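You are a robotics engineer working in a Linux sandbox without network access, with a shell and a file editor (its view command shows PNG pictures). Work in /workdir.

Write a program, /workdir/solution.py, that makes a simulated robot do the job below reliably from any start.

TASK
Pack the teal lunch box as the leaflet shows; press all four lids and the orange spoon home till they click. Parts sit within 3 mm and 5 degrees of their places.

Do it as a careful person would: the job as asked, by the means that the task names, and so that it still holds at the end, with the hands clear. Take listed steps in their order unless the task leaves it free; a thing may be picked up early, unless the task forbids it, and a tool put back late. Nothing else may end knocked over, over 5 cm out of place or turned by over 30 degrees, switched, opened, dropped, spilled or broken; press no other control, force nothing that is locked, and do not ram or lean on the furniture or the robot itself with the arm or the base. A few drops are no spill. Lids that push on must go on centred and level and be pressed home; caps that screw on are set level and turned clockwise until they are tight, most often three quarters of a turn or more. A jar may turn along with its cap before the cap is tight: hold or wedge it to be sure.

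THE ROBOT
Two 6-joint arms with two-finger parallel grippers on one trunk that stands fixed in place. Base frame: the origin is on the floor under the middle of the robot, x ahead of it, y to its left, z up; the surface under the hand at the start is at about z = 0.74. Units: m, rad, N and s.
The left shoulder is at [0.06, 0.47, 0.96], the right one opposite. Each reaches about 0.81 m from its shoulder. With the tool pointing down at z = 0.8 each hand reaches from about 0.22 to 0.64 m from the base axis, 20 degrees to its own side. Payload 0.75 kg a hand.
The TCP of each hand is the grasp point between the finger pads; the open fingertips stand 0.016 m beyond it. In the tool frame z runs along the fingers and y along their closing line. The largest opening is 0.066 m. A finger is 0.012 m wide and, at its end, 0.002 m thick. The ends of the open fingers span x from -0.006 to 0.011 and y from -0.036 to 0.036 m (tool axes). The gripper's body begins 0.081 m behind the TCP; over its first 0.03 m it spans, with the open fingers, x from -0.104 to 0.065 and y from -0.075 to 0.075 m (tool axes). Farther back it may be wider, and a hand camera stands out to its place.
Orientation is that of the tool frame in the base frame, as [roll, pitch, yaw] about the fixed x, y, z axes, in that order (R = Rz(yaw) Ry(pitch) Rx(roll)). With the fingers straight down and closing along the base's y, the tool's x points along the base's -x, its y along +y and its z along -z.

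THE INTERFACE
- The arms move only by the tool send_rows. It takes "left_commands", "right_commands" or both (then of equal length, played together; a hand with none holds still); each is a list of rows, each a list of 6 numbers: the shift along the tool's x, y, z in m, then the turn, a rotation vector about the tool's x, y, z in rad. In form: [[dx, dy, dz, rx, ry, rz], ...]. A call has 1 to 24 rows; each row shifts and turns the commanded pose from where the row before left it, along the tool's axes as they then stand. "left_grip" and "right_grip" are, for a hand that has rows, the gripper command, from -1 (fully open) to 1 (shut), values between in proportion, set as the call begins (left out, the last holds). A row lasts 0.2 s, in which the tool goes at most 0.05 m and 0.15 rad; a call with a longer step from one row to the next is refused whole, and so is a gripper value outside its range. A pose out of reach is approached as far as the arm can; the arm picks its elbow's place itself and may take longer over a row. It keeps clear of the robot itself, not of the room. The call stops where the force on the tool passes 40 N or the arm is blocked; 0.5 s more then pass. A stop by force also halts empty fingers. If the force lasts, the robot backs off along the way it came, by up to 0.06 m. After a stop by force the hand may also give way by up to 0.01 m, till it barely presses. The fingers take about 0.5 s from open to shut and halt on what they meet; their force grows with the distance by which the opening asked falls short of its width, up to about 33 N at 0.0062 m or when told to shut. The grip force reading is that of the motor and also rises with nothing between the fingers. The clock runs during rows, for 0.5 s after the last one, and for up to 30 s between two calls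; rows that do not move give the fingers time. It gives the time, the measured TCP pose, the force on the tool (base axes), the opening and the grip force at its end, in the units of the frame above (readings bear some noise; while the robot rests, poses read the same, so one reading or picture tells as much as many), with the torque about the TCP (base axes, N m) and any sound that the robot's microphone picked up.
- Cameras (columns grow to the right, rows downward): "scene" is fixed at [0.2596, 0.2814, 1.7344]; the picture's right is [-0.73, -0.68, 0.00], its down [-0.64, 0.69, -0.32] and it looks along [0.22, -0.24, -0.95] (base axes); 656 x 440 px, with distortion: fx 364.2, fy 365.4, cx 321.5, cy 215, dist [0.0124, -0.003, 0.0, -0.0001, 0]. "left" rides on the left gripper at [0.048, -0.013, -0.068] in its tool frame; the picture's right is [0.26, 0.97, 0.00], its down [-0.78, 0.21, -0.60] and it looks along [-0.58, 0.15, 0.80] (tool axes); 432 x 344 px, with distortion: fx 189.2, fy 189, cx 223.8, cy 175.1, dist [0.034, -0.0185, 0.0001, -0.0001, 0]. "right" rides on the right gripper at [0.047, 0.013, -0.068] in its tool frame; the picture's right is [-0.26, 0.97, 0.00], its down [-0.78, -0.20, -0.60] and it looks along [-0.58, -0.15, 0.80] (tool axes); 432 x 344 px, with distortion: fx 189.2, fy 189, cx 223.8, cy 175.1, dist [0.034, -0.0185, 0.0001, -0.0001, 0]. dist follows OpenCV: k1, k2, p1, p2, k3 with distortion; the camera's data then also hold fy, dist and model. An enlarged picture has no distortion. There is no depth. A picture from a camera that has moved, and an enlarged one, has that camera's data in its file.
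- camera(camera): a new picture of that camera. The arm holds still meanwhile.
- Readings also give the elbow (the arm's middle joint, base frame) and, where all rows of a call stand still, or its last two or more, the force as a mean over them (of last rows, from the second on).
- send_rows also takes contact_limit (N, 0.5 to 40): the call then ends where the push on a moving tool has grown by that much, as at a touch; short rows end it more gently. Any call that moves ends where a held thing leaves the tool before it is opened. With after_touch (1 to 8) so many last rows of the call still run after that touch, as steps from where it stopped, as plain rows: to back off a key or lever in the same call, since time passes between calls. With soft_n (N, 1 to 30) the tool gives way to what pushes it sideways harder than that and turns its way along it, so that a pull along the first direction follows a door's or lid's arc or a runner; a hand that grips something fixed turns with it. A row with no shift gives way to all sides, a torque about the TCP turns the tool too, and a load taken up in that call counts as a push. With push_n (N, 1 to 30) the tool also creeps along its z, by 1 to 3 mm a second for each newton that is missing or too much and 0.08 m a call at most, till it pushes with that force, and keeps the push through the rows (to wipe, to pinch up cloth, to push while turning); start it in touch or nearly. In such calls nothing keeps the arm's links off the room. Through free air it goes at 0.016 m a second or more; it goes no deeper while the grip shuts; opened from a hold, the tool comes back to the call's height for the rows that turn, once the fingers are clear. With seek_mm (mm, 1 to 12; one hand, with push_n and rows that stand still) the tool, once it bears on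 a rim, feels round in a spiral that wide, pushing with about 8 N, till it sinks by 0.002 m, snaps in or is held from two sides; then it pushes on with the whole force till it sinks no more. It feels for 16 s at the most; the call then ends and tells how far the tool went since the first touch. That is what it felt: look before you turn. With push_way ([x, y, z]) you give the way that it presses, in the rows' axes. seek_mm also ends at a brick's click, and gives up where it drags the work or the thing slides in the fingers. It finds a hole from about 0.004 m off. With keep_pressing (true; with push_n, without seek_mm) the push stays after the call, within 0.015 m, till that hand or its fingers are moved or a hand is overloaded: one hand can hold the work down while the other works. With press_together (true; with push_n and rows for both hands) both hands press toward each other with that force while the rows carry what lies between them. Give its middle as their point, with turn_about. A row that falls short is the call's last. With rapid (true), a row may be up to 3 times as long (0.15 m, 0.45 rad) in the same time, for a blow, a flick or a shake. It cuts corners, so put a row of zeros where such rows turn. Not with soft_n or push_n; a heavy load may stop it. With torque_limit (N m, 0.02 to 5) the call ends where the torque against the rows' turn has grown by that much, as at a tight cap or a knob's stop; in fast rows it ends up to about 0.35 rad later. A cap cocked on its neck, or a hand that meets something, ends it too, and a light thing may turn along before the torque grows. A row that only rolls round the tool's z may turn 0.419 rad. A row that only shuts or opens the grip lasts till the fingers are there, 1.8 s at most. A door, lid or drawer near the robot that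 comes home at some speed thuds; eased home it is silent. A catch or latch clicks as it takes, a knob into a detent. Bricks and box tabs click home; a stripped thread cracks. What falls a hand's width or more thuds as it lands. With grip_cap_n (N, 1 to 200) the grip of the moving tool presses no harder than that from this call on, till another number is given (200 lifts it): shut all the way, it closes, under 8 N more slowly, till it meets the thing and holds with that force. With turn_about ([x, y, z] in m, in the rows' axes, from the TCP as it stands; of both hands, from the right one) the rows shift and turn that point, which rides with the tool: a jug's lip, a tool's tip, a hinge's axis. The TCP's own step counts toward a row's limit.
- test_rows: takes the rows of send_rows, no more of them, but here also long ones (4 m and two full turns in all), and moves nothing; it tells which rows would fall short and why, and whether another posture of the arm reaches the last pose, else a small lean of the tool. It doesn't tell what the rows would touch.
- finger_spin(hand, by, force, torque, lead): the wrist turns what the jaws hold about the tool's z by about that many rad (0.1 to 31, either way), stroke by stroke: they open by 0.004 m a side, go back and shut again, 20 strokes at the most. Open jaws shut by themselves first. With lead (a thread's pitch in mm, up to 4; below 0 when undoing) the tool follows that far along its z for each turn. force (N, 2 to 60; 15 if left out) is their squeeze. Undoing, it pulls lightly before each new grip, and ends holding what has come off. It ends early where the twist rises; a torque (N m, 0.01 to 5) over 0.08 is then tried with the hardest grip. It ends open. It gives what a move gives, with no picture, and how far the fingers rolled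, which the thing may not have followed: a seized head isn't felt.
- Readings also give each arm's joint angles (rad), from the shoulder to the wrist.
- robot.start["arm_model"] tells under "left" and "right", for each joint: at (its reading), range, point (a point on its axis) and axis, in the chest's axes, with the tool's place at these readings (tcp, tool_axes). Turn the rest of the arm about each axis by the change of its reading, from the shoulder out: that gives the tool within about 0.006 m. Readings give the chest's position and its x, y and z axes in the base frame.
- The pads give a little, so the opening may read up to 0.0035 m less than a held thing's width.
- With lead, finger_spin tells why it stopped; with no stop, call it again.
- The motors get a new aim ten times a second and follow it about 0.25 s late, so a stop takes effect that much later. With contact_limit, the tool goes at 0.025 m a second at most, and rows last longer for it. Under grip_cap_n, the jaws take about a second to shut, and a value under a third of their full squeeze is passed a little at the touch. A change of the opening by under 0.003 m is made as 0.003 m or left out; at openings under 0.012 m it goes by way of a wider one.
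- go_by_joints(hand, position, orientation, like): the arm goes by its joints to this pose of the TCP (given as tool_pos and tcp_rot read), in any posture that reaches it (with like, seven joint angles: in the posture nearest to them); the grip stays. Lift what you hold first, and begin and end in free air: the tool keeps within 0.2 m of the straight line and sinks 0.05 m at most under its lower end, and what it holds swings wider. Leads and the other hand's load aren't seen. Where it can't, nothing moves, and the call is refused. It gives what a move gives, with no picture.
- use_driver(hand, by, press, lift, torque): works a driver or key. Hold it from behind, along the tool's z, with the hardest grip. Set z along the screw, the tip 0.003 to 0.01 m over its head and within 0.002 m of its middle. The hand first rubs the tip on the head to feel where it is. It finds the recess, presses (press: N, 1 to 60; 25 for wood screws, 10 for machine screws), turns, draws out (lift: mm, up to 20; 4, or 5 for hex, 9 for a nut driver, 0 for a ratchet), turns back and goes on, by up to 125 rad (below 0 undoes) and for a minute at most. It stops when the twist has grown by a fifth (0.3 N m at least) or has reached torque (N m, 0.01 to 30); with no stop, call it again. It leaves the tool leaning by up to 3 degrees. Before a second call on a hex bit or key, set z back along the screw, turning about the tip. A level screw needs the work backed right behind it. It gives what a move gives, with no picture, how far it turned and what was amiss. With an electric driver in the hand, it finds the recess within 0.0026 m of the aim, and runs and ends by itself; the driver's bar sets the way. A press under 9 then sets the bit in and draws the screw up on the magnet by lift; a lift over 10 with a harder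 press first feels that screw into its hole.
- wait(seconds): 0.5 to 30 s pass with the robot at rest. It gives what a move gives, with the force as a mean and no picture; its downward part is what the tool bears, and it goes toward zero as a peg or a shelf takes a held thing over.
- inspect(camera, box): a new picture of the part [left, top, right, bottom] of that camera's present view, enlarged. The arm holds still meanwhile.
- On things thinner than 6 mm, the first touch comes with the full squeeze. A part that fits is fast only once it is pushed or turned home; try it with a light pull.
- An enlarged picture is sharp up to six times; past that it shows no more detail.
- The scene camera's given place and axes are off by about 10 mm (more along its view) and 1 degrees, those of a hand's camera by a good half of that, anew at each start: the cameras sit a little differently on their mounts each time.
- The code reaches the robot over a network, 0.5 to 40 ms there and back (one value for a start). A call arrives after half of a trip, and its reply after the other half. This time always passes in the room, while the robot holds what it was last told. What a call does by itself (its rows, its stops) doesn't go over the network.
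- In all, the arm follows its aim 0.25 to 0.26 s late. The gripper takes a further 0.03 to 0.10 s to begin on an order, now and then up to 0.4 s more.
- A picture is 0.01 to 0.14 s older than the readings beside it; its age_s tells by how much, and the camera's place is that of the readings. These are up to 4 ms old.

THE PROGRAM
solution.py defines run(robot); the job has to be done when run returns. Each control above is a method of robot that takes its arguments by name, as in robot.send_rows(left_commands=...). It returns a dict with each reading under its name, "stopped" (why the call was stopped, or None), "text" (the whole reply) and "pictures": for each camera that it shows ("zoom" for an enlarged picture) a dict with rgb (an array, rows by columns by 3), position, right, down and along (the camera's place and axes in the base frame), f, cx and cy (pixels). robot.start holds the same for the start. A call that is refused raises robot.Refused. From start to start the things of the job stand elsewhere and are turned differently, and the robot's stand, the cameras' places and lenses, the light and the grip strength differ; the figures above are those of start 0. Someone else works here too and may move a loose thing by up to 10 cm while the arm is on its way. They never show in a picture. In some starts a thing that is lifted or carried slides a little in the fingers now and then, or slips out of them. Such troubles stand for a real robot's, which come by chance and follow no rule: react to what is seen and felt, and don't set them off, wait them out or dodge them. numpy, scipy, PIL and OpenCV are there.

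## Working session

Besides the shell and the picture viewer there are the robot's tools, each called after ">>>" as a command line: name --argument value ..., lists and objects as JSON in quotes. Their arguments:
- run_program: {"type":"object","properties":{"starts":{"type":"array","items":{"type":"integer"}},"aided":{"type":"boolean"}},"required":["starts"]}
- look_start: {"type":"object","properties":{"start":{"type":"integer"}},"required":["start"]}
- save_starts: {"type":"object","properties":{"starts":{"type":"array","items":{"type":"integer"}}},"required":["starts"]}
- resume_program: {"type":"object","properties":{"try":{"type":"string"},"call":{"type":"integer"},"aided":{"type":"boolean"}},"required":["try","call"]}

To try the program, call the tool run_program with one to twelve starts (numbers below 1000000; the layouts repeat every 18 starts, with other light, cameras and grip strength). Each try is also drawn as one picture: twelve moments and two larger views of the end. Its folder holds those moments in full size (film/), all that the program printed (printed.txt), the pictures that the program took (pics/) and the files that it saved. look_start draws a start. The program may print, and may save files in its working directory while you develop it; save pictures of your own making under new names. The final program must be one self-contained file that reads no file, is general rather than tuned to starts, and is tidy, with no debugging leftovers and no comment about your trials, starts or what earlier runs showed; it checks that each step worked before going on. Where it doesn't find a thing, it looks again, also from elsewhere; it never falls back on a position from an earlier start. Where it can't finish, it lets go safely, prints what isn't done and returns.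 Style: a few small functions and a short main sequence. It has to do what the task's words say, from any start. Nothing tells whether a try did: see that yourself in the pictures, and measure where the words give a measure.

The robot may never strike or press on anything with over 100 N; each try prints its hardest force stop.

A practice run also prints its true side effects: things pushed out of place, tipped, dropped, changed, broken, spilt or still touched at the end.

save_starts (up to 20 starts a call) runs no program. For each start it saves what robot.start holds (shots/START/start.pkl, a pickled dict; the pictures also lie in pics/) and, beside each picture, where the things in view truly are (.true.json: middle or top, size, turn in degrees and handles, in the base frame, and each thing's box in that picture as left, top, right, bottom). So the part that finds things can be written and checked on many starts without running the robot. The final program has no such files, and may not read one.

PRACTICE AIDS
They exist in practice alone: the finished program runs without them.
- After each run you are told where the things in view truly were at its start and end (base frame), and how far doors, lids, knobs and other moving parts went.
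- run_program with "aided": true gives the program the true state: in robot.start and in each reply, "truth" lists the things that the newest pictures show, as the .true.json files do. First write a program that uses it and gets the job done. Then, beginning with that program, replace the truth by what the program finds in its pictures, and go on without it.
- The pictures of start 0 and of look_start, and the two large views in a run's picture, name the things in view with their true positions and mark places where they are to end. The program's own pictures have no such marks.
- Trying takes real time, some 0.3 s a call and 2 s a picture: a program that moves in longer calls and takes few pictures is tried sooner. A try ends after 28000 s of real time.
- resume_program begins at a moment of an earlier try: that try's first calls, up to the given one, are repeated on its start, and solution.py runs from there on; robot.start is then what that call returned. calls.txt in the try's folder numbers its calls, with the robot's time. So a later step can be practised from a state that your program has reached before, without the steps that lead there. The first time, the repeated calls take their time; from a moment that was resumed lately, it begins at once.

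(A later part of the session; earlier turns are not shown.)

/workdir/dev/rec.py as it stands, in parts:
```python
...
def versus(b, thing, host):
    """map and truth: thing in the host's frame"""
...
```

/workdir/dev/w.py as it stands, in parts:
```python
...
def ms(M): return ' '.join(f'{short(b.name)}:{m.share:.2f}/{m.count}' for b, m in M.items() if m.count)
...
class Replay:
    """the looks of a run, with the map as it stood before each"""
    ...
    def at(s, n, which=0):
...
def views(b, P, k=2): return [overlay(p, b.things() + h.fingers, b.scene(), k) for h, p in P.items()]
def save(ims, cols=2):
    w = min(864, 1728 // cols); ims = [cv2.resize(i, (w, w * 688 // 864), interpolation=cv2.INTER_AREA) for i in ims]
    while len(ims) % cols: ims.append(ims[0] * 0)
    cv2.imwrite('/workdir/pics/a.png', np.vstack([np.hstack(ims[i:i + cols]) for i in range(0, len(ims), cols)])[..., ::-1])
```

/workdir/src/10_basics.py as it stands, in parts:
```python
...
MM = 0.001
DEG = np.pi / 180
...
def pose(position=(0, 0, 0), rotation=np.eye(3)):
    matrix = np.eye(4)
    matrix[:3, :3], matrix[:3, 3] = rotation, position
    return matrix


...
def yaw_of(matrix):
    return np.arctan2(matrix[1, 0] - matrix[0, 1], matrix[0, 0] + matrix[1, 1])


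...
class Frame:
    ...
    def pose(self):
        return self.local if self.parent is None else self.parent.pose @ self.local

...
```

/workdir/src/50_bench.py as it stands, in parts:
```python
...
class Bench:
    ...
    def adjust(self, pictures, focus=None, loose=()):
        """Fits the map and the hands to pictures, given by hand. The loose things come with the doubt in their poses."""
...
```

```bash
cd /workdir; cat dev/rec.py dev/e8.py dev/w.py dev/t2.py; cat mk p show
```

```text
import pickle, time, os, traceback
np.set_printoptions(precision=2, suppress=True, linewidth=220)
LOG = open('log.txt', 'w'); U = spread(1, 1, 1, 1, 1, 1); TAP = None; T0 = time.time()
def say(*a): print(f'[{len(TAP.log)} {TAP.time:.0f} {time.time() - T0:.0f}]', *a, file=LOG, flush=True)
class Tap:
    """records every call"""
    def __init__(s, robot):
        s.r = robot; s.start = robot.start; s.Refused = robot.Refused; s.log = [('start', {}, dict(robot.start), None)]; s.tag = None; s.truth = {}; s.time = 0; s.see(robot.start)
    def see(s, r):
        if r.get('truth'): s.truth = r['truth']
    def __getattr__(s, name):
        def f(**kw):
            r = getattr(s.r, name)(**kw); s.log.append((name, kw, r, s.tag)); s.see(r); s.time = r.get('time', s.time)
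            odd = {k: v for k, v in r.items() if v is not None and not k.startswith(('left', 'right', 'chest')) and 'times;' not in k and k not in ('text', 'truth', 'pictures', 'time')}
            if odd or any(w in r.get('text', '') for w in ('click', 'thud', 'sound', 'heard')): say('   !!', odd, [l for l in r['text'].split('\n') if any(w in l for w in ('click', 'thud', 'sound', 'heard'))])
            return r
        return f
    def save(s): pickle.dump(s.log, open('log.pkl', 'wb'))
def overlay(P, bodies, scene, k=2, reach=2, gamma=0.75):
    im = (255 * (np.clip(P.rgb, 0, 255) / 255) ** gamma).astype(np.uint8)
    im = cv2.resize(im, None, fx=k, fy=k, interpolation=cv2.INTER_CUBIC)
    for l in trace(P, bodies, scene, fine=True):
        e, c = find_edges(P, l, reach); m = misses(P, l, e)[0]; px = P.project(apply(l.body.pose, l.points))[0]
        for u, mm, cc in zip(px, m, c):
            col = (0, 255, 0) if cc > 0 and abs(mm) < 0.6 else (255, 255, 0) if cc > 0 and abs(mm) < 1.3 else (255, 0, 0) if cc > 0 else (255, 0, 255)
            cv2.circle(im, tuple(np.round(((u + .5) * k - .5) * 8).astype(int)), 9, col, -1, cv2.LINE_AA, 3)
    return im
def short(n): return ''.join(w[:3] for w in n.split())
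def state(b):
    fr = b.kit + [f for h in b.hands for f in (h.tool, h.camera)]
    return dict(frames=[(f.local.copy(), fr.index(f.parent) if f.parent else None, f.found) for f in fr], names=[t.name for t in b.kit],
                hands=[dict(bias=h.bias.copy(), doubt=h.doubt, q=h.q.copy(), width=h.width, load=b.kit.index(h.load) if h.load else None, lead=h.lead.copy(), command=h.command.copy(), mount_known=h.mount_known) for h in b.hands])
STATES = []
def versus(b, thing, host):
    """map and truth: thing in the host's frame"""
    def true(t):
        c = [x for x in TAP.truth if x['name'] == t.name]
        if not c: return None
        x = min(c, key=lambda x: norm(t.pose[:2, 3] - x['centre'][:2])); return flat(*x['centre'], x['yaw'] * DEG)
    a, h = true(thing), true(host)
    if a is None or h is None: return ''
    m = inv(h) @ a
    c = lambda t: pose((t.points.min(0) + t.points.max(0)) / 2); e = inv(host.pose @ c(host)) @ thing.pose @ c(thing)
    return f'true {m[:3, 3] / MM} yaw {yaw_of(m) / DEG:.0f} tilt {[x.get("tilt") for x in TAP.truth if x["name"] == thing.name]} map-true {(e - m)[:3, 3] / MM}'
def spy():
    g = globals(); adjust = Bench.adjust
    def adjust2(b, pictures, focus=None, loose=()):
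        before = {h: h.tool.local for h in pictures}; n = len(TAP.log); STATES.append((n, TAP.tag, [h.side for h in pictures], focus and b.kit.index(focus), {b.kit.index(k): v for k, v in dict(loose).items()}, state(b)))
        M = adjust(b, pictures, focus, loose)
        if TAP.tag is None and loose: return M
        say('  look', *[f'{h.side[0]} {offset(before[h], h.tool.local) / U}' for h in pictures], ' '.join(f'{short(t.name)}:{m.share:.2f}/{m.count}' for t, m in M.items() if m.count > 9))
        for h, P in pictures.items():
            cv2.imwrite(f'v{n:04d}{h.side[0]}.jpg', overlay(P, b.things() + h.fingers, b.scene())[..., ::-1])
            if h.load: say('    in hand', h.load.local[:3, 3] / MM, Rotation.from_matrix(h.load.local[:3, :3]).as_euler('xyz') / DEG, ' in box', offset(np.eye(4), inv(b.box.pose) @ h.load.pose) / U, versus(b, h.load, b.box))
        return M
    Bench.adjust = adjust2
    swoop = Arm.swoop
    def swoop2(h, top, goal, spot):
        swoop(h, top, goal, spot); say('  swoop', offset(goal @ pose(spot), h.read @ pose(spot)) / U, 'dq', (h.q - h.solve(goal)) * 1000)
    Arm.swoop = swoop2
    lower = Hand.lower
    def lower2(h, spot, *goals):
        ok = lower(h, spot, *goals); say('  lower', ok, offset(goals[-1] @ pose(spot), h.tool.pose @ pose(spot)) / U); return ok
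    Hand.lower = lower2
    press = Arm.press
    def press2(h, *a, **k):
        r = h.read; n = len(TAP.log); ok = press(h, *a, **k); say('  press', ok, offset(r, h.read) / U, [(np.round((np.array(x[2][h.side + '_tool_pos']) - r[:3, 3]) / MM, 1).tolist(), x[2][h.side + '_force']) for x in TAP.log[n:]]); return ok
    Arm.press = press2
    grip = Hand.grip
    def grip2(h, w, *a):
        grip(h, w, *a); say(f'  grip {h.side[0]} {w / MM:.1f} -> {h.width / MM:.1f}', TAP.log[-1][2][h.side + '_grip_force'])
    Hand.grip = grip2
    def traced(name, show):
        f = g[name]
        def f2(*a, **k):
            say(name, *[x.thing.name if isinstance(x, Job) else getattr(x, 'name', getattr(x, 'side', '')) for x in a[1:]]); t = time.process_time()
            r = f(*a, **k)
            if show: say(' ', name, '->', show(r, *a), f'cpu {time.process_time() - t:.1f}')
            return r
        g[name] = f2
    def eul(m): return f'{apply(m, TIP) / MM} {Rotation.from_matrix(m[:3, :3] @ about_y(np.pi)).as_euler("yxz") / DEG}'
    for name, show in dict(seek=lambda r, *a: r, find_again=None, fetch=None, deliver=None, choose_grip=lambda r, *a: eul(r), choose_seat=lambda r, *a: (round(yaw_of(r[0]) / DEG), round(r[1] / MM, 1)),
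                           choose_stand=lambda r, b, *a: (b.box.pose[:2, 3] / MM, round(yaw_of(b.box.pose) / DEG), r and (r[0].side, eul(r[1]), r[2][:2, 3] / MM, round(yaw_of(r[2]) / DEG)))).items():
        if name in g: traced(name, show)
def run(robot):
    global TAP
    TAP = Tap(robot); spy()
    try: main(TAP)
    except Exception: say(traceback.format_exc())
    finally: TAP.save(); pickle.dump(STATES, open('states.pkl', 'wb')); say('cpu', time.process_time())
def main(R):
    b = Bench(R); jobs = list_jobs(b)
    survey(b, jobs)
    for t in b.things(): say(t.name, t.pose[:3, 3] / MM, round(yaw_of(t.pose) / DEG, 1))
    stand_box(b, jobs)
    choose_stand(b, jobs)
    for job in jobs[:1]:
        R.tag = job.thing.name
        fetch(b, job); deliver(b, job)
        say('END', offset(job.seat, job.thing.local) / U, versus(b, job.thing, b.box))
# offline helpers on top of the real sources
import sys, glob, pickle, time, json, os
sys.path.insert(0, '/workdir/dev')
from sheet import load, pic, mosaic, sheet
for f in sorted(glob.glob('/workdir/src/*.py')): exec(compile(open(f).read(), f, 'exec'))
exec(open('/workdir/dev/rec.py').read().replace("open('log.txt', 'w')", "sys.stdout").replace('def run(', 'def run_('))
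def given(p): return pose(p['position'], Rotation.from_matrix(np.array([p['right'], p['down'], p['along']]).T).as_matrix())
draw = overlay
def ms(M): return ' '.join(f'{short(b.name)}:{m.share:.2f}/{m.count}' for b, m in M.items() if m.count)
def eul(m): return f'{apply(m, TIP) / MM} {Rotation.from_matrix(m[:3, :3] @ about_y(np.pi)).as_euler("yxz") / DEG}'
def true_bench(s):
    """a bench with the map filled from the truth of a saved start"""
    class F: start = pickle.load(open(f'/workdir/shots/{s}/start.pkl', 'rb'))
    tr = json.load(open(glob.glob(f'/workdir/shots/{s}/pics/*scene.true.json')[0])); tr = tr if isinstance(tr, list) else tr.get('things', tr)
    b = Bench(F); jobs = list_jobs(b); tr = list(tr)
    for t in b.kit:
        x = next(x for x in tr if x['name'] == t.name); tr.remove(x)
        t.local = flat(*x['centre'][:2], TABLE + .004 * (t is not b.box), x['yaw'] * DEG); t.found = True
    tray = b.add('tray', tray_shape(268, 'dark'), 180); tray.local = jobs[0].thing.local @ at(0, -83, -4)
    board = b.add('board', tray_shape(228, 'wood'), 180)
    pots = np.mean([j.thing.pose[:3, 3] for j in jobs[3:6]], 0); y = wrap(yaw_of(jobs[9].thing.pose) + np.pi / 2, np.pi) - np.pi / 2
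    board.local = flat(*pots[:2], TABLE, y) @ at(0, -133)
    for t, w, i in ((tray, 268, -1), (board, 228, 1)):
        t.found = True; u = b.add('surroundings', surroundings_shape(w, i)); u.parent, u.found = t, True
    return b, jobs
class Replay:
    """the looks of a run, with the map as it stood before each"""
    def __init__(s, run):
        s.L = pickle.load(open(f'/workdir/runs/{run}/log.pkl', 'rb')); s.S = pickle.load(open(f'/workdir/runs/{run}/states.pkl', 'rb'))
    def at(s, n, which=0):
        global TAP
        e = [x for x in s.S if x[0] == n][which]; st = e[-1]
        class F: start = s.L[0][2]
        b = Bench(F); jobs = list_jobs(b)
        for nm in st['names'][len(b.kit):]:
            if nm == 'surroundings': b.add(nm, surroundings_shape(*((228, 1) if b.kit[-1].name == 'board' else (268, -1))))
            else: b.add(nm, tray_shape(*((228, 'wood') if nm == 'board' else (268, 'dark'))), 180)
        fr = b.kit + [f for h in b.hands for f in (h.tool, h.camera)]
        for h, d in zip(b.hands, st['hands']):
            h.__dict__.update(d); h.load = b.kit[d['load']] if d['load'] is not None else None; h.read = h.forward(h.q)
            for f, w in zip(h.fingers, (1, -1)): f.local = pose((0, w * h.width / 2, 0))
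        for f, (l, p, fo) in zip(fr, st['frames']): f.local, f.parent, f.found = l, fr[p] if p is not None else None, fo
        P = {}
        for side in e[2]:
            h = getattr(b, side); r = [x[2] for x in s.L[:n] if x[0] == 'inspect' and x[1]['camera'] == side][-1]; P[h] = Picture(r['pictures']['zoom'], h.camera)
        class T: truth = ([x[2]['truth'] for x in s.L[:n] if x[2].get('truth')] or [[]])[-1]; log = []; time = 0
        TAP = T
        focus = b.kit[e[3]] if len(e) > 5 and e[3] is not None else None
        return b, jobs, P, focus, {b.kit[k]: v for k, v in e[-2].items()}
def views(b, P, k=2): return [overlay(p, b.things() + h.fingers, b.scene(), k) for h, p in P.items()]
def save(ims, cols=2):
    w = min(864, 1728 // cols); ims = [cv2.resize(i, (w, w * 688 // 864), interpolation=cv2.INTER_AREA) for i in ims]
    while len(ims) % cols: ims.append(ims[0] * 0)
    cv2.imwrite('/workdir/pics/a.png', np.vstack([np.hstack(ims[i:i + cols]) for i in range(0, len(ims), cols)])[..., ::-1])
from w import *
import w
def held_looks(runs, want=(), job=None, quiet=False):
    ims=[]; E=[]
    for run in runs:
        R=Replay(run)
        for e in R.S:
            if len(e[2])==2:
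                b,jobs,P,f,loose=R.at(e[0]); load=b.right.load or b.left.load
                if not load or (job and job not in load.name): continue
                t=time.process_time(); M=b.adjust(P,b.box); t=time.process_time()-t
                v=versus(b,load,b.box)
                if not quiet: print(run,e[0],'%.2f'%t,v,ms({k:M[k] for k in (b.box,load)}))
                if (run,e[0]) in want: ims+=views(b,P)
    if ims: save(ims)
#!/bin/bash
# mk dev/x.py : solution.py = sources + recorder + experiment
cd /workdir; cat src/*.py dev/rec.py "$@" > solution.py; python3 -m py_compile solution.py
#!/bin/bash
# runs python from stdin with dev/v.py loaded; removes the old picture first
cd /workdir; rm -f pics/a.png; { echo "import sys; sys.path.insert(0,'/workdir/dev')"; cat; } > /tmp/a$$.py; OMP_NUM_THREADS=1 python3 /tmp/a$$.py; rm /tmp/a$$.py
#!/bin/bash
# show RUN cols names... : overlays side by side into pics/a.png
cd /workdir; rm -f pics/a.png; python3 - "$@" <<'PY'
import sys,cv2,numpy as np,glob
run,cols,names=sys.argv[1],int(sys.argv[2]),sys.argv[3:]
ims=[]
for n in names:
    r=run
    if ':' in n: r,n=n.split(':')
    f=f'runs/{r}/v{int(n[:-1]):04d}{n[-1]}.jpg'; im=cv2.resize(cv2.imread(f),(864,688))
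    w=min(864,1728//cols); im=cv2.resize(im,(w,w*688//864),interpolation=cv2.INTER_AREA); cv2.putText(im,r+' '+n,(4,16),0,.5,(255,255,255),1); ims.append(im)
while len(ims)%cols: ims.append(ims[0]*0)
cv2.imwrite('pics/a.png',np.vstack([np.hstack(ims[i:i+cols]) for i in range(0,len(ims),cols)]))
PY
```

```bash
cd /workdir; ls runs; ls shots | head -50; cat runs/012_start3/log.txt | cut -c1-330
```

```text
002_start0
003_start4
004_start0
005_start12
006_start12
007_start0
007_start12
008_start12
009_start12
010_start12
011_start10
011_start13
011_start15
011_start17
011_start2
011_start3
011_start4
011_start5
011_start7
011_start8
012_start0
012_start15
012_start3
012_start7
0
1
10
11
12
13
14
15
16
17
2
3
4
5
6
7
8
9
[1 0] seek left   
[2 3]    !! {"left joints allow a turn about the tool's z of": [2.967, -2.967]} []
[3 3]    !! {'0.98 times; it has an f, cx and cy of its own': ''} []
[4 3]    !! {'1.25 times; it has an f, cx and cy of its own': ''} []
[4 3]   look l [0. 0. 0. 0. 0. 0.] 
[4 3]   look l [ 0.14  0.79  0.12 -0.12 -0.05  0.02] boa:0.70/57
[4 3]   look l [ 0.    0.    0.01 -0.   -0.    0.  ] tealunbox:0.66/34 boa:0.67/57
[4 3]   seek -> True cpu 1.7
[4 3] seek left    
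[5 9]    !! {"right joints allow a turn about the tool's z of": [2.967, -2.967]} []
[6 12]    !! {"left joints allow a turn about the tool's z of": [2.967, -2.967]} []
[7 12]    !! {'1.78 times; it has an f, cx and cy of its own': ''} []
[7 12]   look l [ 3.85  6.   10.8  -0.66 -1.05 -0.23] boa:0.55/154
[7 12]   look l [ 0.01  0.01  0.02 -0.   -0.01 -0.  ] greguapot:0.76/21 boa:0.54/151
[7 12]   look l [-0.    0.    0.01 -0.   -0.   -0.  ] greguapot:0.76/21 redsalpot:0.83/20 boa:0.56/147
[7 12]   look l [ 0.    0.    0.02 -0.   -0.   -0.  ] greguapot:0.72/21 redsalpot:0.83/20 yelquepot:0.84/21 boa:0.58/143
[7 12]   look l [ 0.    0.01  0.01 -0.   -0.   -0.  ] greguapot:0.72/21 redsalpot:0.83/20 yelquepot:0.84/21 grepotlid:0.85/23 boa:0.57/142
[7 12]   look l [ 0.    0.01  0.01 -0.   -0.01 -0.  ] greguapot:0.72/21 redsalpot:0.83/20 yelquepot:0.84/21 grepotlid:0.85/23 redpotlid:0.74/23 boa:0.56/143
[7 12]   look l [ 0.    0.01  0.01 -0.   -0.01  0.  ] greguapot:0.72/21 redsalpot:0.83/20 yelquepot:0.84/21 grepotlid:0.85/23 redpotlid:0.74/23 yelpotlid:0.85/22 boa:0.58/143
[7 12]   look l [-0.    0.01  0.01 -0.   -0.    0.  ] greguapot:0.72/21 redsalpot:0.83/20 yelquepot:0.84/21 grepotlid:0.85/23 redpotlid:0.74/23 yelpotlid:0.85/22 foibur:0.78/42 boa:0.58/142
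[7 12]   look l [-0.    0.01  0.01 -0.   -0.   -0.  ] greguapot:0.72/21 redsalpot:0.83/20 yelquepot:0.84/21 grepotlid:0.85/23 redpotlid:0.74/23 yelpotlid:0.85/22 foibur:0.78/42 foibur:0.62/36 boa:0.59/142
[7 12]   look l [-0.    0.01  0.01 -0.   -0.    0.  ] greguapot:0.72/21 redsalpot:0.83/20 yelquepot:0.84/21 grepotlid:0.85/23 redpotlid:0.74/23 yelpotlid:0.85/22 foibur:0.78/42 foibur:0.62/36 bluicepac:0.85/42 boa:0.62/135
[7 12]   look l [-0.    0.01  0.01 -0.   -0.    0.  ] greguapot:0.72/21 redsalpot:0.83/20 yelquepot:0.84/21 grepotlid:0.85/23 redpotlid:0.74/23 yelpotlid:0.85/22 foibur:0.78/42 foibur:0.62/36 bluicepac:0.85/42 man:0.83/25 boa:0.62/135
[7 12]   seek -> True cpu 2.1
[7 12] seek right   
[8 17]    !! {"left joints allow a turn about the tool's z of": [2.967, -2.967]} []
[9 20]    !! {"right joints allow a turn about the tool's z of": [2.967, -2.967]} []
[10 20]    !! {'0.98 times; it has an f, cx and cy of its own': ''} []
[11 20]    !! {'1.26 times; it has an f, cx and cy of its own': ''} []
[11 20]   look r [0. 0. 0. 0. 0. 0.] 
[11 20]   look r [ 2.96  3.82  3.32 -0.68  0.27  0.56] tealunbox:0.64/18 tra:0.90/112
[11 20]   seek -> True cpu 0.9
[11 20] seek right    
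[12 23]    !! {"right joints allow a turn about the tool's z of": [2.967, -2.967]} []
[13 23]    !! {'1.91 times; it has an f, cx and cy of its own': ''} []
[13 23]   look r [-0.6   0.05  0.15 -0.13 -0.16  0.03] tealunbox:0.65/16 tra:0.96/177
[13 23]   look r [-0.01 -0.   -0.   -0.01 -0.01  0.  ] tealunbox:0.60/16 londiv:0.89/34 tra:0.96/177
[13 23]   look r [-0.02  0.   -0.01 -0.01 -0.01  0.  ] tealunbox:0.60/16 londiv:0.89/34 shodiv:0.81/17 tra:0.96/177
[13 23]   look r [-0.02  0.   -0.01 -0.01 -0.01  0.  ] tealunbox:0.60/16 londiv:0.89/34 shodiv:0.81/17 shodiv:0.81/17 tra:0.96/177
[13 23]   look r [-0.04 -0.01  0.03 -0.01 -0.    0.  ] tealunbox:0.65/16 londiv:0.89/34 shodiv:0.81/17 shodiv:0.81/17 lunboxlid:0.96/194 tra:0.96/177
[13 23]   look r [-0.02 -0.    0.03 -0.   -0.01  0.  ] tealunbox:0.65/16 londiv:0.89/34 shodiv:0.81/17 shodiv:0.81/17 lunboxlid:0.96/194 oraspo:0.83/42 tra:0.96/177
[13 23]   seek -> True cpu 3.5
[13 23] teal lunch box [539.71 159.18 740.  ] -93.0
[13 23] long divider [ 573.55 -134.33  744.  ] -89.2
[13 23] short divider [ 628.97 -193.23  744.  ] -89.1
[13 23] short divider [ 628.97 -193.23  744.  ] -89.1
[13 23] green guacamole pot [635.38 348.48 744.  ] 0.2
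[13 23] red salsa pot [638.98 503.1  744.  ] -0.0
[13 23] yellow queso pot [637.1  424.95 744.  ] 11.5
[13 23] green pot lid [551.12 426.31 744.  ] 0.1
[13 23] red pot lid [549.46 349.35 744.  ] 0.1
[13 23] yellow pot lid [556.02 504.65 744.  ] 0.2
[13 23] foil burrito [387.62 475.04 744.  ] 88.9
[13 23] foil burrito [463.72 469.1  744.  ] 93.3
[13 23] blue ice pack [365.5  342.89 744.  ] 30.4
[13 23] mandarin [464.08 357.2  744.  ] -0.3
[13 23] lunch box lid [ 408.18 -136.75  744.  ] -88.9
[13 23] orange spoon [ 527.12 -135.76  744.  ] -89.4
[13 23] board [509.82 426.93 740.  ] -90.3
[13 23] surroundings [509.82 426.93 740.  ] -90.3
[13 23] tray [ 493.18 -135.89  740.  ] -88.9
[13 23] surroundings [ 493.18 -135.89  740.  ] -88.9
[13 23] choose_stand 
[13 23]   choose_stand -> (array([539.71, 159.18]), -93, ('left', '[-112.5  -40.    48. ] [-0.  0. 90.]', array([419.71, 127.18]), -93)) cpu 1.9
[14 32]    !! {"right joints allow a turn about the tool's z of": [2.967, -2.967]} []
[15 33]    !! {"left joints allow a turn about the tool's z of": [2.967, -2.967]} []
[15 33]   grip l 65.9 -> 66.1 0.0
[16 37]    !! {"left joints allow a turn about the tool's z of": [3.316, -2.618]} []
[17 37]    !! {'0.98 times; it has an f, cx and cy of its own': ''} []
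[17 37]   look l [  3.32  18.27 -11.54  -1.24   0.39   2.07] tealunbox:0.74/19 greguapot:0.88/38 grepotlid:0.76/13 redpotlid:0.74/31 man:0.72/56 boa:0.71/59
[18 40]    !! {"left joints allow a turn about the tool's z of": [3.316, -2.618]} []
[18 40]   swoop [-3.93 -0.32 -4.58  0.05  0.46  0.15] dq [ 2.85  2.78 12.45  3.31 -7.62  4.06]
[19 42]    !! {"left joints allow a turn about the tool's z of": [3.316, -2.618]} []
[19 42]   swoop [ 1.54 -0.96 -0.2  -0.17 -0.04  0.28] dq [-0.78  4.64 -8.25  2.74  1.68  2.66]
[20 45]    !! {"left joints allow a turn about the tool's z of": [3.316, -2.618]} []
[20 45]   swoop [-0.2   1.7   0.62 -0.09  0.21  0.3 ] dq [-4.29 -2.22  1.94  3.58  2.81 -0.8 ]
[21 48]    !! {"left joints allow a turn about the tool's z of": [3.316, -2.618]} []
[21 48]   swoop [ 0.69  0.18  0.75 -0.52 -0.19  0.5 ] dq [-3.93 -4.36  5.12  7.43 -7.71  1.43]
[22 48]    !! {'0.98 times; it has an f, cx and cy of its own': ''} []
[22 48]   look l [-0.33 -0.29  0.77 -0.13  0.27 -0.09] tealunbox:0.92/60 greguapot:0.87/26 grepotlid:0.82/18 redpotlid:0.82/30 man:0.76/46 boa:0.68/59
[23 51]    !! {"left joints allow a turn about the tool's z of": [3.316, -2.618]} []
[23 51]   swoop [ 0.18 -0.88  1.54 -0.11 -0.09 -0.38] dq [ 1.1  -2.59 -1.02  0.97  1.16 -6.01]
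[24 52]    !! {"left joints allow a turn about the tool's z of": [3.316, -2.618]} []
[24 52]   grip l 20.0 -> 20.2 0.2
[25 53]    !! {"left joints allow a turn about the tool's z of": [3.316, -2.618]} []
[25 53]   lower True [-0.82  0.36 -0.65  0.29  0.2  -0.09]
[26 54]    !! {"left joints allow a turn about the tool's z of": [3.316, -2.618]} []
[26 54]   grip l 0.0 -> 2.5 33.2
[27 58]    !! {"left joints allow a turn about the tool's z of": [3.665, -2.443]} []
[28 58]    !! {"left joints allow a turn about the tool's z of": [3.665, -2.443]} []
[29 60]    !! {"left joints allow a turn about the tool's z of": [3.665, -2.443]} []
[29 60]   grip l 13.0 -> 13.7 0.0
[30 61]    !! {"left joints allow a turn about the tool's z of": [3.665, -2.443]} []
[30 61] find_again teal lunch box
[31 63]    !! {"left joints allow a turn about the tool's z of": [3.665, -2.443]} []
[31 63]   grip l 65.9 -> 65.7 0.0
[31 63] seek left   
[32 66]    !! {"left joints allow a turn about the tool's z of": [2.967, -2.967]} []
[33 66]    !! {'1.94 times; it has an f, cx and cy of its own': ''} []
[33 66]   look l [-8.87  2.46  1.71 -1.63  0.86 -1.49] redpotlid:0.75/16 bluicepac:0.91/39 man:0.83/20 lunboxlid:0.07/66 oraspo:0.06/29 boa:0.51/67 tra:0.08/61
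[33 66]   look l [ 0.03 -0.02 -0.07  0.    0.01 -0.01] tealunbox:0.61/55 redpotlid:0.80/16 bluicepac:0.91/39 man:0.83/20 lunboxlid:0.09/66 oraspo:0.03/29 boa:0.56/67 tra:0.12/38
[33 66]   seek -> True cpu 1.2
[33 66] choose_stand 
[33 66]   choose_stand -> (array([430.29, 128.54]), -90, None) cpu 1.6
[33 66] fetch long divider
[33 66] choose_grip long divider
[33 66]   choose_grip -> [65.    0.   32.75] [-35.   0. 180.] cpu 0.1
[34 72]    !! {"left joints allow a turn about the tool's z of": [3.142, -2.793]} []
[35 73]    !! {"right joints allow a turn about the tool's z of": [2.967, -2.967]} []
[35 73]   grip r 65.9 -> 66.1 0.1
[36 77]    !! {"right joints allow a turn about the tool's z of": [4.712, -1.396]} []
[37 77]    !! {'0.98 times; it has an f, cx and cy of its own': ''} []
[37 77]   look r [-6.34  0.39 -0.63  0.85 -1.55  0.99] tealunbox:0.78/14 londiv:0.90/46 shodiv:0.91/42 shodiv:0.91/42 greguapot:0.21/10 lunboxlid:0.89/57 oraspo:0.75/56 boa:0.67/17 tra:0.63/37
[38 80]    !! {"right joints allow a turn about the tool's z of": [4.712, -1.396]} []
[38 80]   swoop [-4.21  1.53 -4.32  0.47  0.76 -0.5 ] dq [ 1.54  0.26 19.88 17.01 -9.38 -4.17]
[39 82]    !! {"right joints allow a turn about the tool's z of": [4.712, -1.396]} []
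[39 82]   swoop [-3.77  0.62 -3.49  0.1   0.9  -0.09] dq [1.15 3.28 7.51 4.84 3.15 2.77]
[40 85]    !! {"right joints allow a turn about the tool's z of": [4.712, -1.396]} []
[40 85]   swoop [-1.   -0.99 -2.71 -0.19  0.15  0.02] dq [-0.49  2.29  4.06 -1.71 -2.5  -1.8 ]
[41 88]    !! {"right joints allow a turn about the tool's z of": [4.712, -1.396]} []
[41 88]   swoop [ 1.58  0.63  3.    0.14 -0.31 -0.11] dq [ 0.16 -3.52 -3.03  1.02 -0.4   1.75]
[42 88]    !! {'0.98 times; it has an f, cx and cy of its own': ''} []
[42 88]   look r [-0.73 -0.06 -0.04 -0.1  -0.12 -0.02] tealunbox:0.76/13 londiv:0.86/45 shodiv:0.63/37 shodiv:0.63/37 greguapot:0.27/11 lunboxlid:0.75/32 oraspo:0.71/51 boa:0.65/19 tra:0.69/41
[43 91]    !! {"right joints allow a turn about the tool's z of": [4.712, -1.396]} []
[43 91]   swoop [-1.3  -1.37 -1.82  0.12  0.25  0.11] dq [-3.02  1.43  5.05  4.07  1.87 -7.18]
[44 93]    !! {"right joints allow a turn about the tool's z of": [4.712, -1.396]} []
[44 93]   swoop [ 0.95  0.55  3.79  0.12 -0.37  0.16] dq [ 0.26 -5.81 -1.58 -0.05  2.13 -1.62]
[45 96]    !! {"right joints allow a turn about the tool's z of": [4.712, -1.396]} []
[45 96]   swoop [ 0.05  0.9  -2.39 -0.02  0.15 -0.09] dq [ 1.56  6.32 -3.91  0.62 -1.62  2.36]
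[46 97]    !! {"right joints allow a turn about the tool's z of": [4.712, -1.396]} []
[46 97]   grip r 20.0 -> 20.2 0.2
[47 98]    !! {"right joints allow a turn about the tool's z of": [4.712, -1.396]} []
[47 98]   lower True [-0.37  1.59 -0.85 -0.05 -0.03 -0.09]
[48 99]    !! {"right joints allow a turn about the tool's z of": [4.712, -1.396]} []
[48 99]   grip r 0.0 -> 1.8 33.3
[49 101]    !! {"right joints allow a turn about the tool's z of": [4.538, -1.396]} []
[49 101] deliver long divider
[49 101] choose_seat long divider
[49 101]   choose_seat -> (0, np.float64(0.0)) cpu 0.0
[50 105]    !! {"right joints allow a turn about the tool's z of": [4.014, -1.92]} []
[51 105]    !! {'2.28 times; it has an f, cx and cy of its own': ''} []
[52 105]    !! {'0.98 times; it has an f, cx and cy of its own': ''} []
[52 105]   look l [-6.45  0.27 -9.92  0.16 -0.84  1.16] r [10.25 16.62  1.04 -2.91 -2.83  1.34] tealunbox:0.64/105 londiv:0.91/73 bluicepac:0.06/13 lunboxlid:0.25/64 oraspo:0.33/17 boa:0.92/48 tra:0.28/36
[52 105]     in hand [-27.48   1.06  78.71] [179.68  36.82  -0.5 ]  in box [-10.08  19.58  80.77   3.28  -3.72   2.28] true [-8.69 19.71 72.  ] yaw 4.0
[53 109]    !! {"right joints allow a turn about the tool's z of": [4.189, -1.745]} []
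[53 109]   swoop [ 0.07  0.12  4.82  0.02 -0.88  0.19] dq [  2.99 -13.08   7.57  -8.17  -6.98  -1.93]
[54 111]    !! {"right joints allow a turn about the tool's z of": [4.189, -1.745]} []
[54 111]   swoop [-0.1  -0.54 -0.95 -0.49 -0.01 -0.01] dq [  1.68   1.02  -4.45 -15.15   3.25  14.06]
[55 114]    !! {"right joints allow a turn about the tool's z of": [4.189, -1.745]} []
[55 114]   swoop [ 3.63 -0.24  3.22  0.29 -0.21 -0.36] dq [-3.97 -2.25 -4.04  0.64 -1.03  1.83]
[56 116]    !! {"right joints allow a turn about the tool's z of": [4.189, -1.745]} []
[56 116]   swoop [ 2.31  0.14  0.01  0.07 -0.09 -0.01] dq [-2.69  5.03 -9.03 -1.36  2.91  0.05]
[57 116]    !! {'2.88 times; it has an f, cx and cy of its own': ''} []
[58 116]    !! {'0.98 times; it has an f, cx and cy of its own': ''} []
[58 116]   look l [ 0.   -0.07  0.02 -0.03 -0.01 -0.01] r [-0.68 -0.07 -1.02  0.6   0.14 -0.02] tealunbox:0.54/110 londiv:0.78/83 lunboxlid:0.31/28 oraspo:0.31/12 boa:0.73/11 tra:0.57/17
[58 116]     in hand [-28.23   1.14  77.46] [179.49  37.34  -0.5 ]  in box [ 2.38 14.05 67.9  -0.24  1.65  0.17] true [ 5.44 16.2  58.  ] yaw 2.0
[59 119]    !! {"right joints allow a turn about the tool's z of": [4.189, -1.745]} []
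[59 119]   swoop [-2.8   2.13  3.32  0.07  0.07  0.17] dq [ 5.23 -5.36 -0.89 -3.29  3.42  7.93]
[60 122]    !! {"right joints allow a turn about the tool's z of": [4.189, -1.745]} []
[60 122]   swoop [ 1.85  1.45  3.53  0.72 -0.43 -0.08] dq [ -1.47  -3.56   2.72  15.5   -7.86 -16.28]
[61 124]    !! {"right joints allow a turn about the tool's z of": [4.189, -1.745]} []
[61 124]   swoop [ 1.42 -1.48  0.53 -0.28  0.17 -0.19] dq [ -2.54  -0.49  -4.43 -10.28   6.23  12.61]
[62 127]    !! {"right joints allow a turn about the tool's z of": [4.189, -1.745]} []
[62 127]   swoop [ 0.93 -0.26  0.21  0.13 -0.12  0.  ] dq [-1.66  0.04  0.73  3.76 -1.5  -5.83]
[63 127]    !! {'2.90 times; it has an f, cx and cy of its own': ''} []
[64 127]    !! {'0.98 times; it has an f, cx and cy of its own': ''} []
[64 127]   look l [ 0.   -0.07  0.02 -0.02 -0.01 -0.02] r [-0.24  0.37 -0.24  0.1  -0.01  0.02] tealunbox:0.56/105 londiv:0.50/82 lunboxlid:0.31/28 oraspo:0.38/12 boa:0.71/10 tra:0.77/18
[64 127]     in hand [-26.31   1.42  78.54] [-179.99   38.55   -1.12]  in box [ 3.55 12.89 62.38  1.03  0.53  0.68] true [ 5.51 14.2  51.  ] yaw 2.0
[65 130]    !! {"right joints allow a turn about the tool's z of": [4.189, -1.745]} []
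[65 130]   swoop [-3.41 -0.78 -2.19 -0.32  0.53  0.11] dq [ 2.14 -0.71  5.75 -1.59  4.21  5.24]
[66 133]    !! {"right joints allow a turn about the tool's z of": [4.189, -1.745]} []
[66 133]   swoop [ 1.6  -0.2  -1.54 -0.04 -0.27  0.11] dq [-1.53  4.85 -4.36 -1.04 -1.19 -5.2 ]
[67 136]    !! {"right joints allow a turn about the tool's z of": [4.189, -1.745]} []
[67 136]   swoop [ 0.24  1.44 -1.9  -0.22  0.1  -0.39] dq [ 3.9   5.14 -5.67 -7.94 -4.77 15.24]
[68 138]    !! {"right joints allow a turn about the tool's z of": [4.189, -1.745]} []
[68 138]   swoop [-0.76 -0.05 -1.46  0.13  0.11  0.58] dq [ -2.58   6.06  -4.8    7.31   8.63 -13.85]
[69 138]    !! {'2.92 times; it has an f, cx and cy of its own': ''} []
[70 138]    !! {'0.98 times; it has an f, cx and cy of its own': ''} []
[70 138]   look l [ 0.   -0.01 -0.01  0.    0.    0.  ] r [-0.08 -0.5  -0.2   0.21  0.02 -0.08] tealunbox:0.48/139 londiv:0.52/81 lunboxlid:0.28/25 oraspo:0.27/11 boa:0.71/10 tra:0.68/18
[70 138]     in hand [-24.94   1.71  81.2 ] [179.77  40.43  -1.72]  in box [ 2.8  11.17 59.97 -0.02 -0.1   1.24] true [ 5.51 14.2  49.  ] yaw 2.0
[71 142]    !! {"right joints allow a turn about the tool's z of": [4.363, -1.745]} []
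[71 142]   swoop [-0.53 -0.25 -1.46 -0.12 -0.25 -0.07] dq [ 2.24 -1.7   7.24  0.66 -8.56 -4.08]
[72 144]    !! {"right joints allow a turn about the tool's z of": [4.363, -1.745]} []
[72 144]   swoop [ 0.75 -1.61 -0.43 -0.06  0.4  -0.26] dq [-3.45 -0.19  1.25  0.37  3.61  4.82]
[73 147]    !! {"right joints allow a turn about the tool's z of": [4.363, -1.745]} []
[73 147]   swoop [-1.01 -0.91 -0.16  0.17 -0.19  0.34] dq [ -1.38  -3.05   8.67  10.21  -1.13 -18.2 ]
[74 150]    !! {"right joints allow a turn about the tool's z of": [4.189, -1.745]} []
[74 150]   swoop [ 0.03  1.56 -0.04 -0.39  0.01  0.12] dq [  3.25   5.37 -15.4  -19.49   6.73  20.8 ]
[75 150]    !! {'2.92 times; it has an f, cx and cy of its own': ''} []
[76 150]    !! {'0.98 times; it has an f, cx and cy of its own': ''} []
[76 150]   look l [ 0.02  0.    0.02  0.   -0.01  0.01] r [-0.42 -0.62 -0.18  0.09  0.06 -0.02] tealunbox:0.53/111 londiv:0.42/82 lunboxlid:0.28/25 oraspo:0.27/11 boa:0.75/12 tra:0.71/17
[76 150]     in hand [-23.34   1.98  82.3 ] [179.65  42.41  -2.21]  in box [ 1.68 12.1  62.21  0.17 -0.78  0.5 ] true [ 4.47 15.17 48.  ] yaw 1.0
[77 151]    !! {"right joints allow a turn about the tool's z of": [4.363, -1.745]} []
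[78 152]    !! {"right joints allow a turn about the tool's z of": [4.363, -1.571]} []
[79 153]    !! {"right joints allow a turn about the tool's z of": [4.363, -1.745]} []
[80 154]    !! {"right joints allow a turn about the tool's z of": [4.363, -1.571]} []
[80 154]   lower False [ 3.28  2.25 54.63  2.49 -0.77 -0.12]
[81 154]    !! {'2.96 times; it has an f, cx and cy of its own': ''} []
[82 154]    !! {'0.98 times; it has an f, cx and cy of its own': ''} []
[82 154]   look l [-0.01 -0.01  0.   -0.01  0.01 -0.  ] r [ 0.04 -0.26  0.38  0.2   0.   -0.05] tealunbox:0.54/106 londiv:0.30/82 lunboxlid:0.24/25 oraspo:0.31/12 boa:0.76/13 tra:0.65/16
[82 154]     in hand [-23.34   1.98  82.3 ] [179.65  42.41  -2.21]  in box [-4.19 16.41 61.29  0.74  2.7  -0.55] true [-0.63 17.99 42.  ] yaw 0.0
[83 155]    !! {"right joints allow a turn about the tool's z of": [4.363, -1.571]} []
[84 156]    !! {"right joints allow a turn about the tool's z of": [4.363, -1.571]} []
[84 156]   grip r 13.0 -> 13.9 0.0
[85 158]    !! {"right joints allow a turn about the tool's z of": [4.363, -1.571]} []
[86 159]    !! {"right joints allow a turn about the tool's z of": [4.363, -1.571]} []
[86 159]   grip r 65.9 -> 65.7 0.0
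[87 159]    !! {'3.04 times; it has an f, cx and cy of its own': ''} []
[88 159]    !! {'0.98 times; it has an f, cx and cy of its own': ''} []
[88 159]   look l [-0.04 -0.02 -0.03 -0.01  0.02 -0.01] r [ 0.07  0.01  0.01  0.05 -0.01 -0.01] tealunbox:0.43/179 londiv:0.09/90 yelquepot:0.60/11 lunboxlid:0.30/19 boa:0.41/18 tra:0.65/13
[88 159] END [0. 0. 0. 0. 0. 0.] true [ 1.09 26.05  3.  ] yaw -2.0
[88 159] cpu 16.668350731
```

```bash
cd /workdir; ./p <<'EOF'
from w import *
import w
R=Replay('012_start3')
print([ (e[0],e[2]) for e in R.S])
ims=[]
for n in (52,58):
    b,jobs,P,f,loose=R.at(n)
    print([x for x in w.TAP.truth if 'box' in x['name']][:1], b.box.pose[:3,3], yaw_of(b.box.pose)/DEG)
    for h in b.hands: print(h.side, h.bias/U, h.doubt, h.mount_known, h.camera.local[:3,3]/MM)
    M=b.adjust(P,b.box); print(ms(M), versus(b,b.right.load,b.box))
    for h in b.hands: print(h.side, h.bias/U)
    ims+=views(b,P)
save(ims)
EOF
```

```text
[(4, ['left']), (4, ['left']), (4, ['left']), (7, ['left']), (7, ['left']), (7, ['left']), (7, ['left']), (7, ['left']), (7, ['left']), (7, ['left']), (7, ['left']), (7, ['left']), (7, ['left']), (7, ['left']), (11, ['right']), (11, ['right']), (13, ['right']), (13, ['right']), (13, ['right']), (13, ['right']), (13, ['right']), (13, ['right']), (17, ['left']), (22, ['left']), (33, ['left']), (33, ['left']), (37, ['right']), (42, ['right']), (52, ['left', 'right']), (58, ['left', 'right']), (64, ['left', 'right']), (70, ['left', 'right']), (76, ['left', 'right']), (82, ['left', 'right']), (88, ['left', 'right'])]
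[{'name': 'teal lunch box', 'centre': [0.418, 0.109, 0.769], 'size': [0.228, 0.158, 0.058], 'yaw': -92.0, 'tilt': 0, 'foot_top_z': [0.74, 0.798]}] [0.43 0.13 0.74] -89.84999299910808
left [-1.61 26.74  2.04 -4.08  0.31  0.18] 0.9957960802994965 True [ 47.91 -12.89 -66.61]
right [-3.52  9.17 -3.48 -1.26 -1.46  2.08] 1.0 True [ 48.37   8.9  -63.76]
tealunbox:0.69/293 londiv:0.42/198 greguapot:0.60/6 redpotlid:0.38/4 bluicepac:0.00/7 lunboxlid:0.76/70 oraspo:0.70/19 boa:0.50/28 tra:0.62/35 true [-8.69 19.71 72.  ] yaw 4 tilt [2] map-true [ 0.2  -0.38  4.61]
left [-3.16 14.27 -1.26 -2.51  1.31  0.35]
right [-0.48 13.71 -7.15 -0.86 -2.37  1.96]
[{'name': 'teal lunch box', 'centre': [0.418, 0.109, 0.769], 'size': [0.228, 0.158, 0.058], 'yaw': -92.0, 'tilt': 0, 'foot_top_z': [0.74, 0.798]}] [0.43 0.13 0.74] -90.00300259623995
left [-8.06 27.01 -7.88 -3.92 -0.57  1.32] 0.0 True [ 47.91 -12.89 -66.61]
right [ 6.72 25.79 -2.45 -4.2  -4.26  3.43] 0.24619658700671526 True [ 48.37   8.9  -63.76]
tealunbox:0.39/341 londiv:0.89/224 greguapot:0.38/4 redpotlid:0.20/1 lunboxlid:0.34/28 oraspo:0.35/13 boa:0.62/12 tra:0.59/18 true [ 5.44 16.2  58.  ] yaw 2 tilt [4] map-true [-0.22 -3.09  5.06]
left [-8.02 26.96 -7.88 -3.92 -0.56  1.32]
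right [ 4.1  27.55 -1.49 -4.26 -4.15  3.6 ]
```

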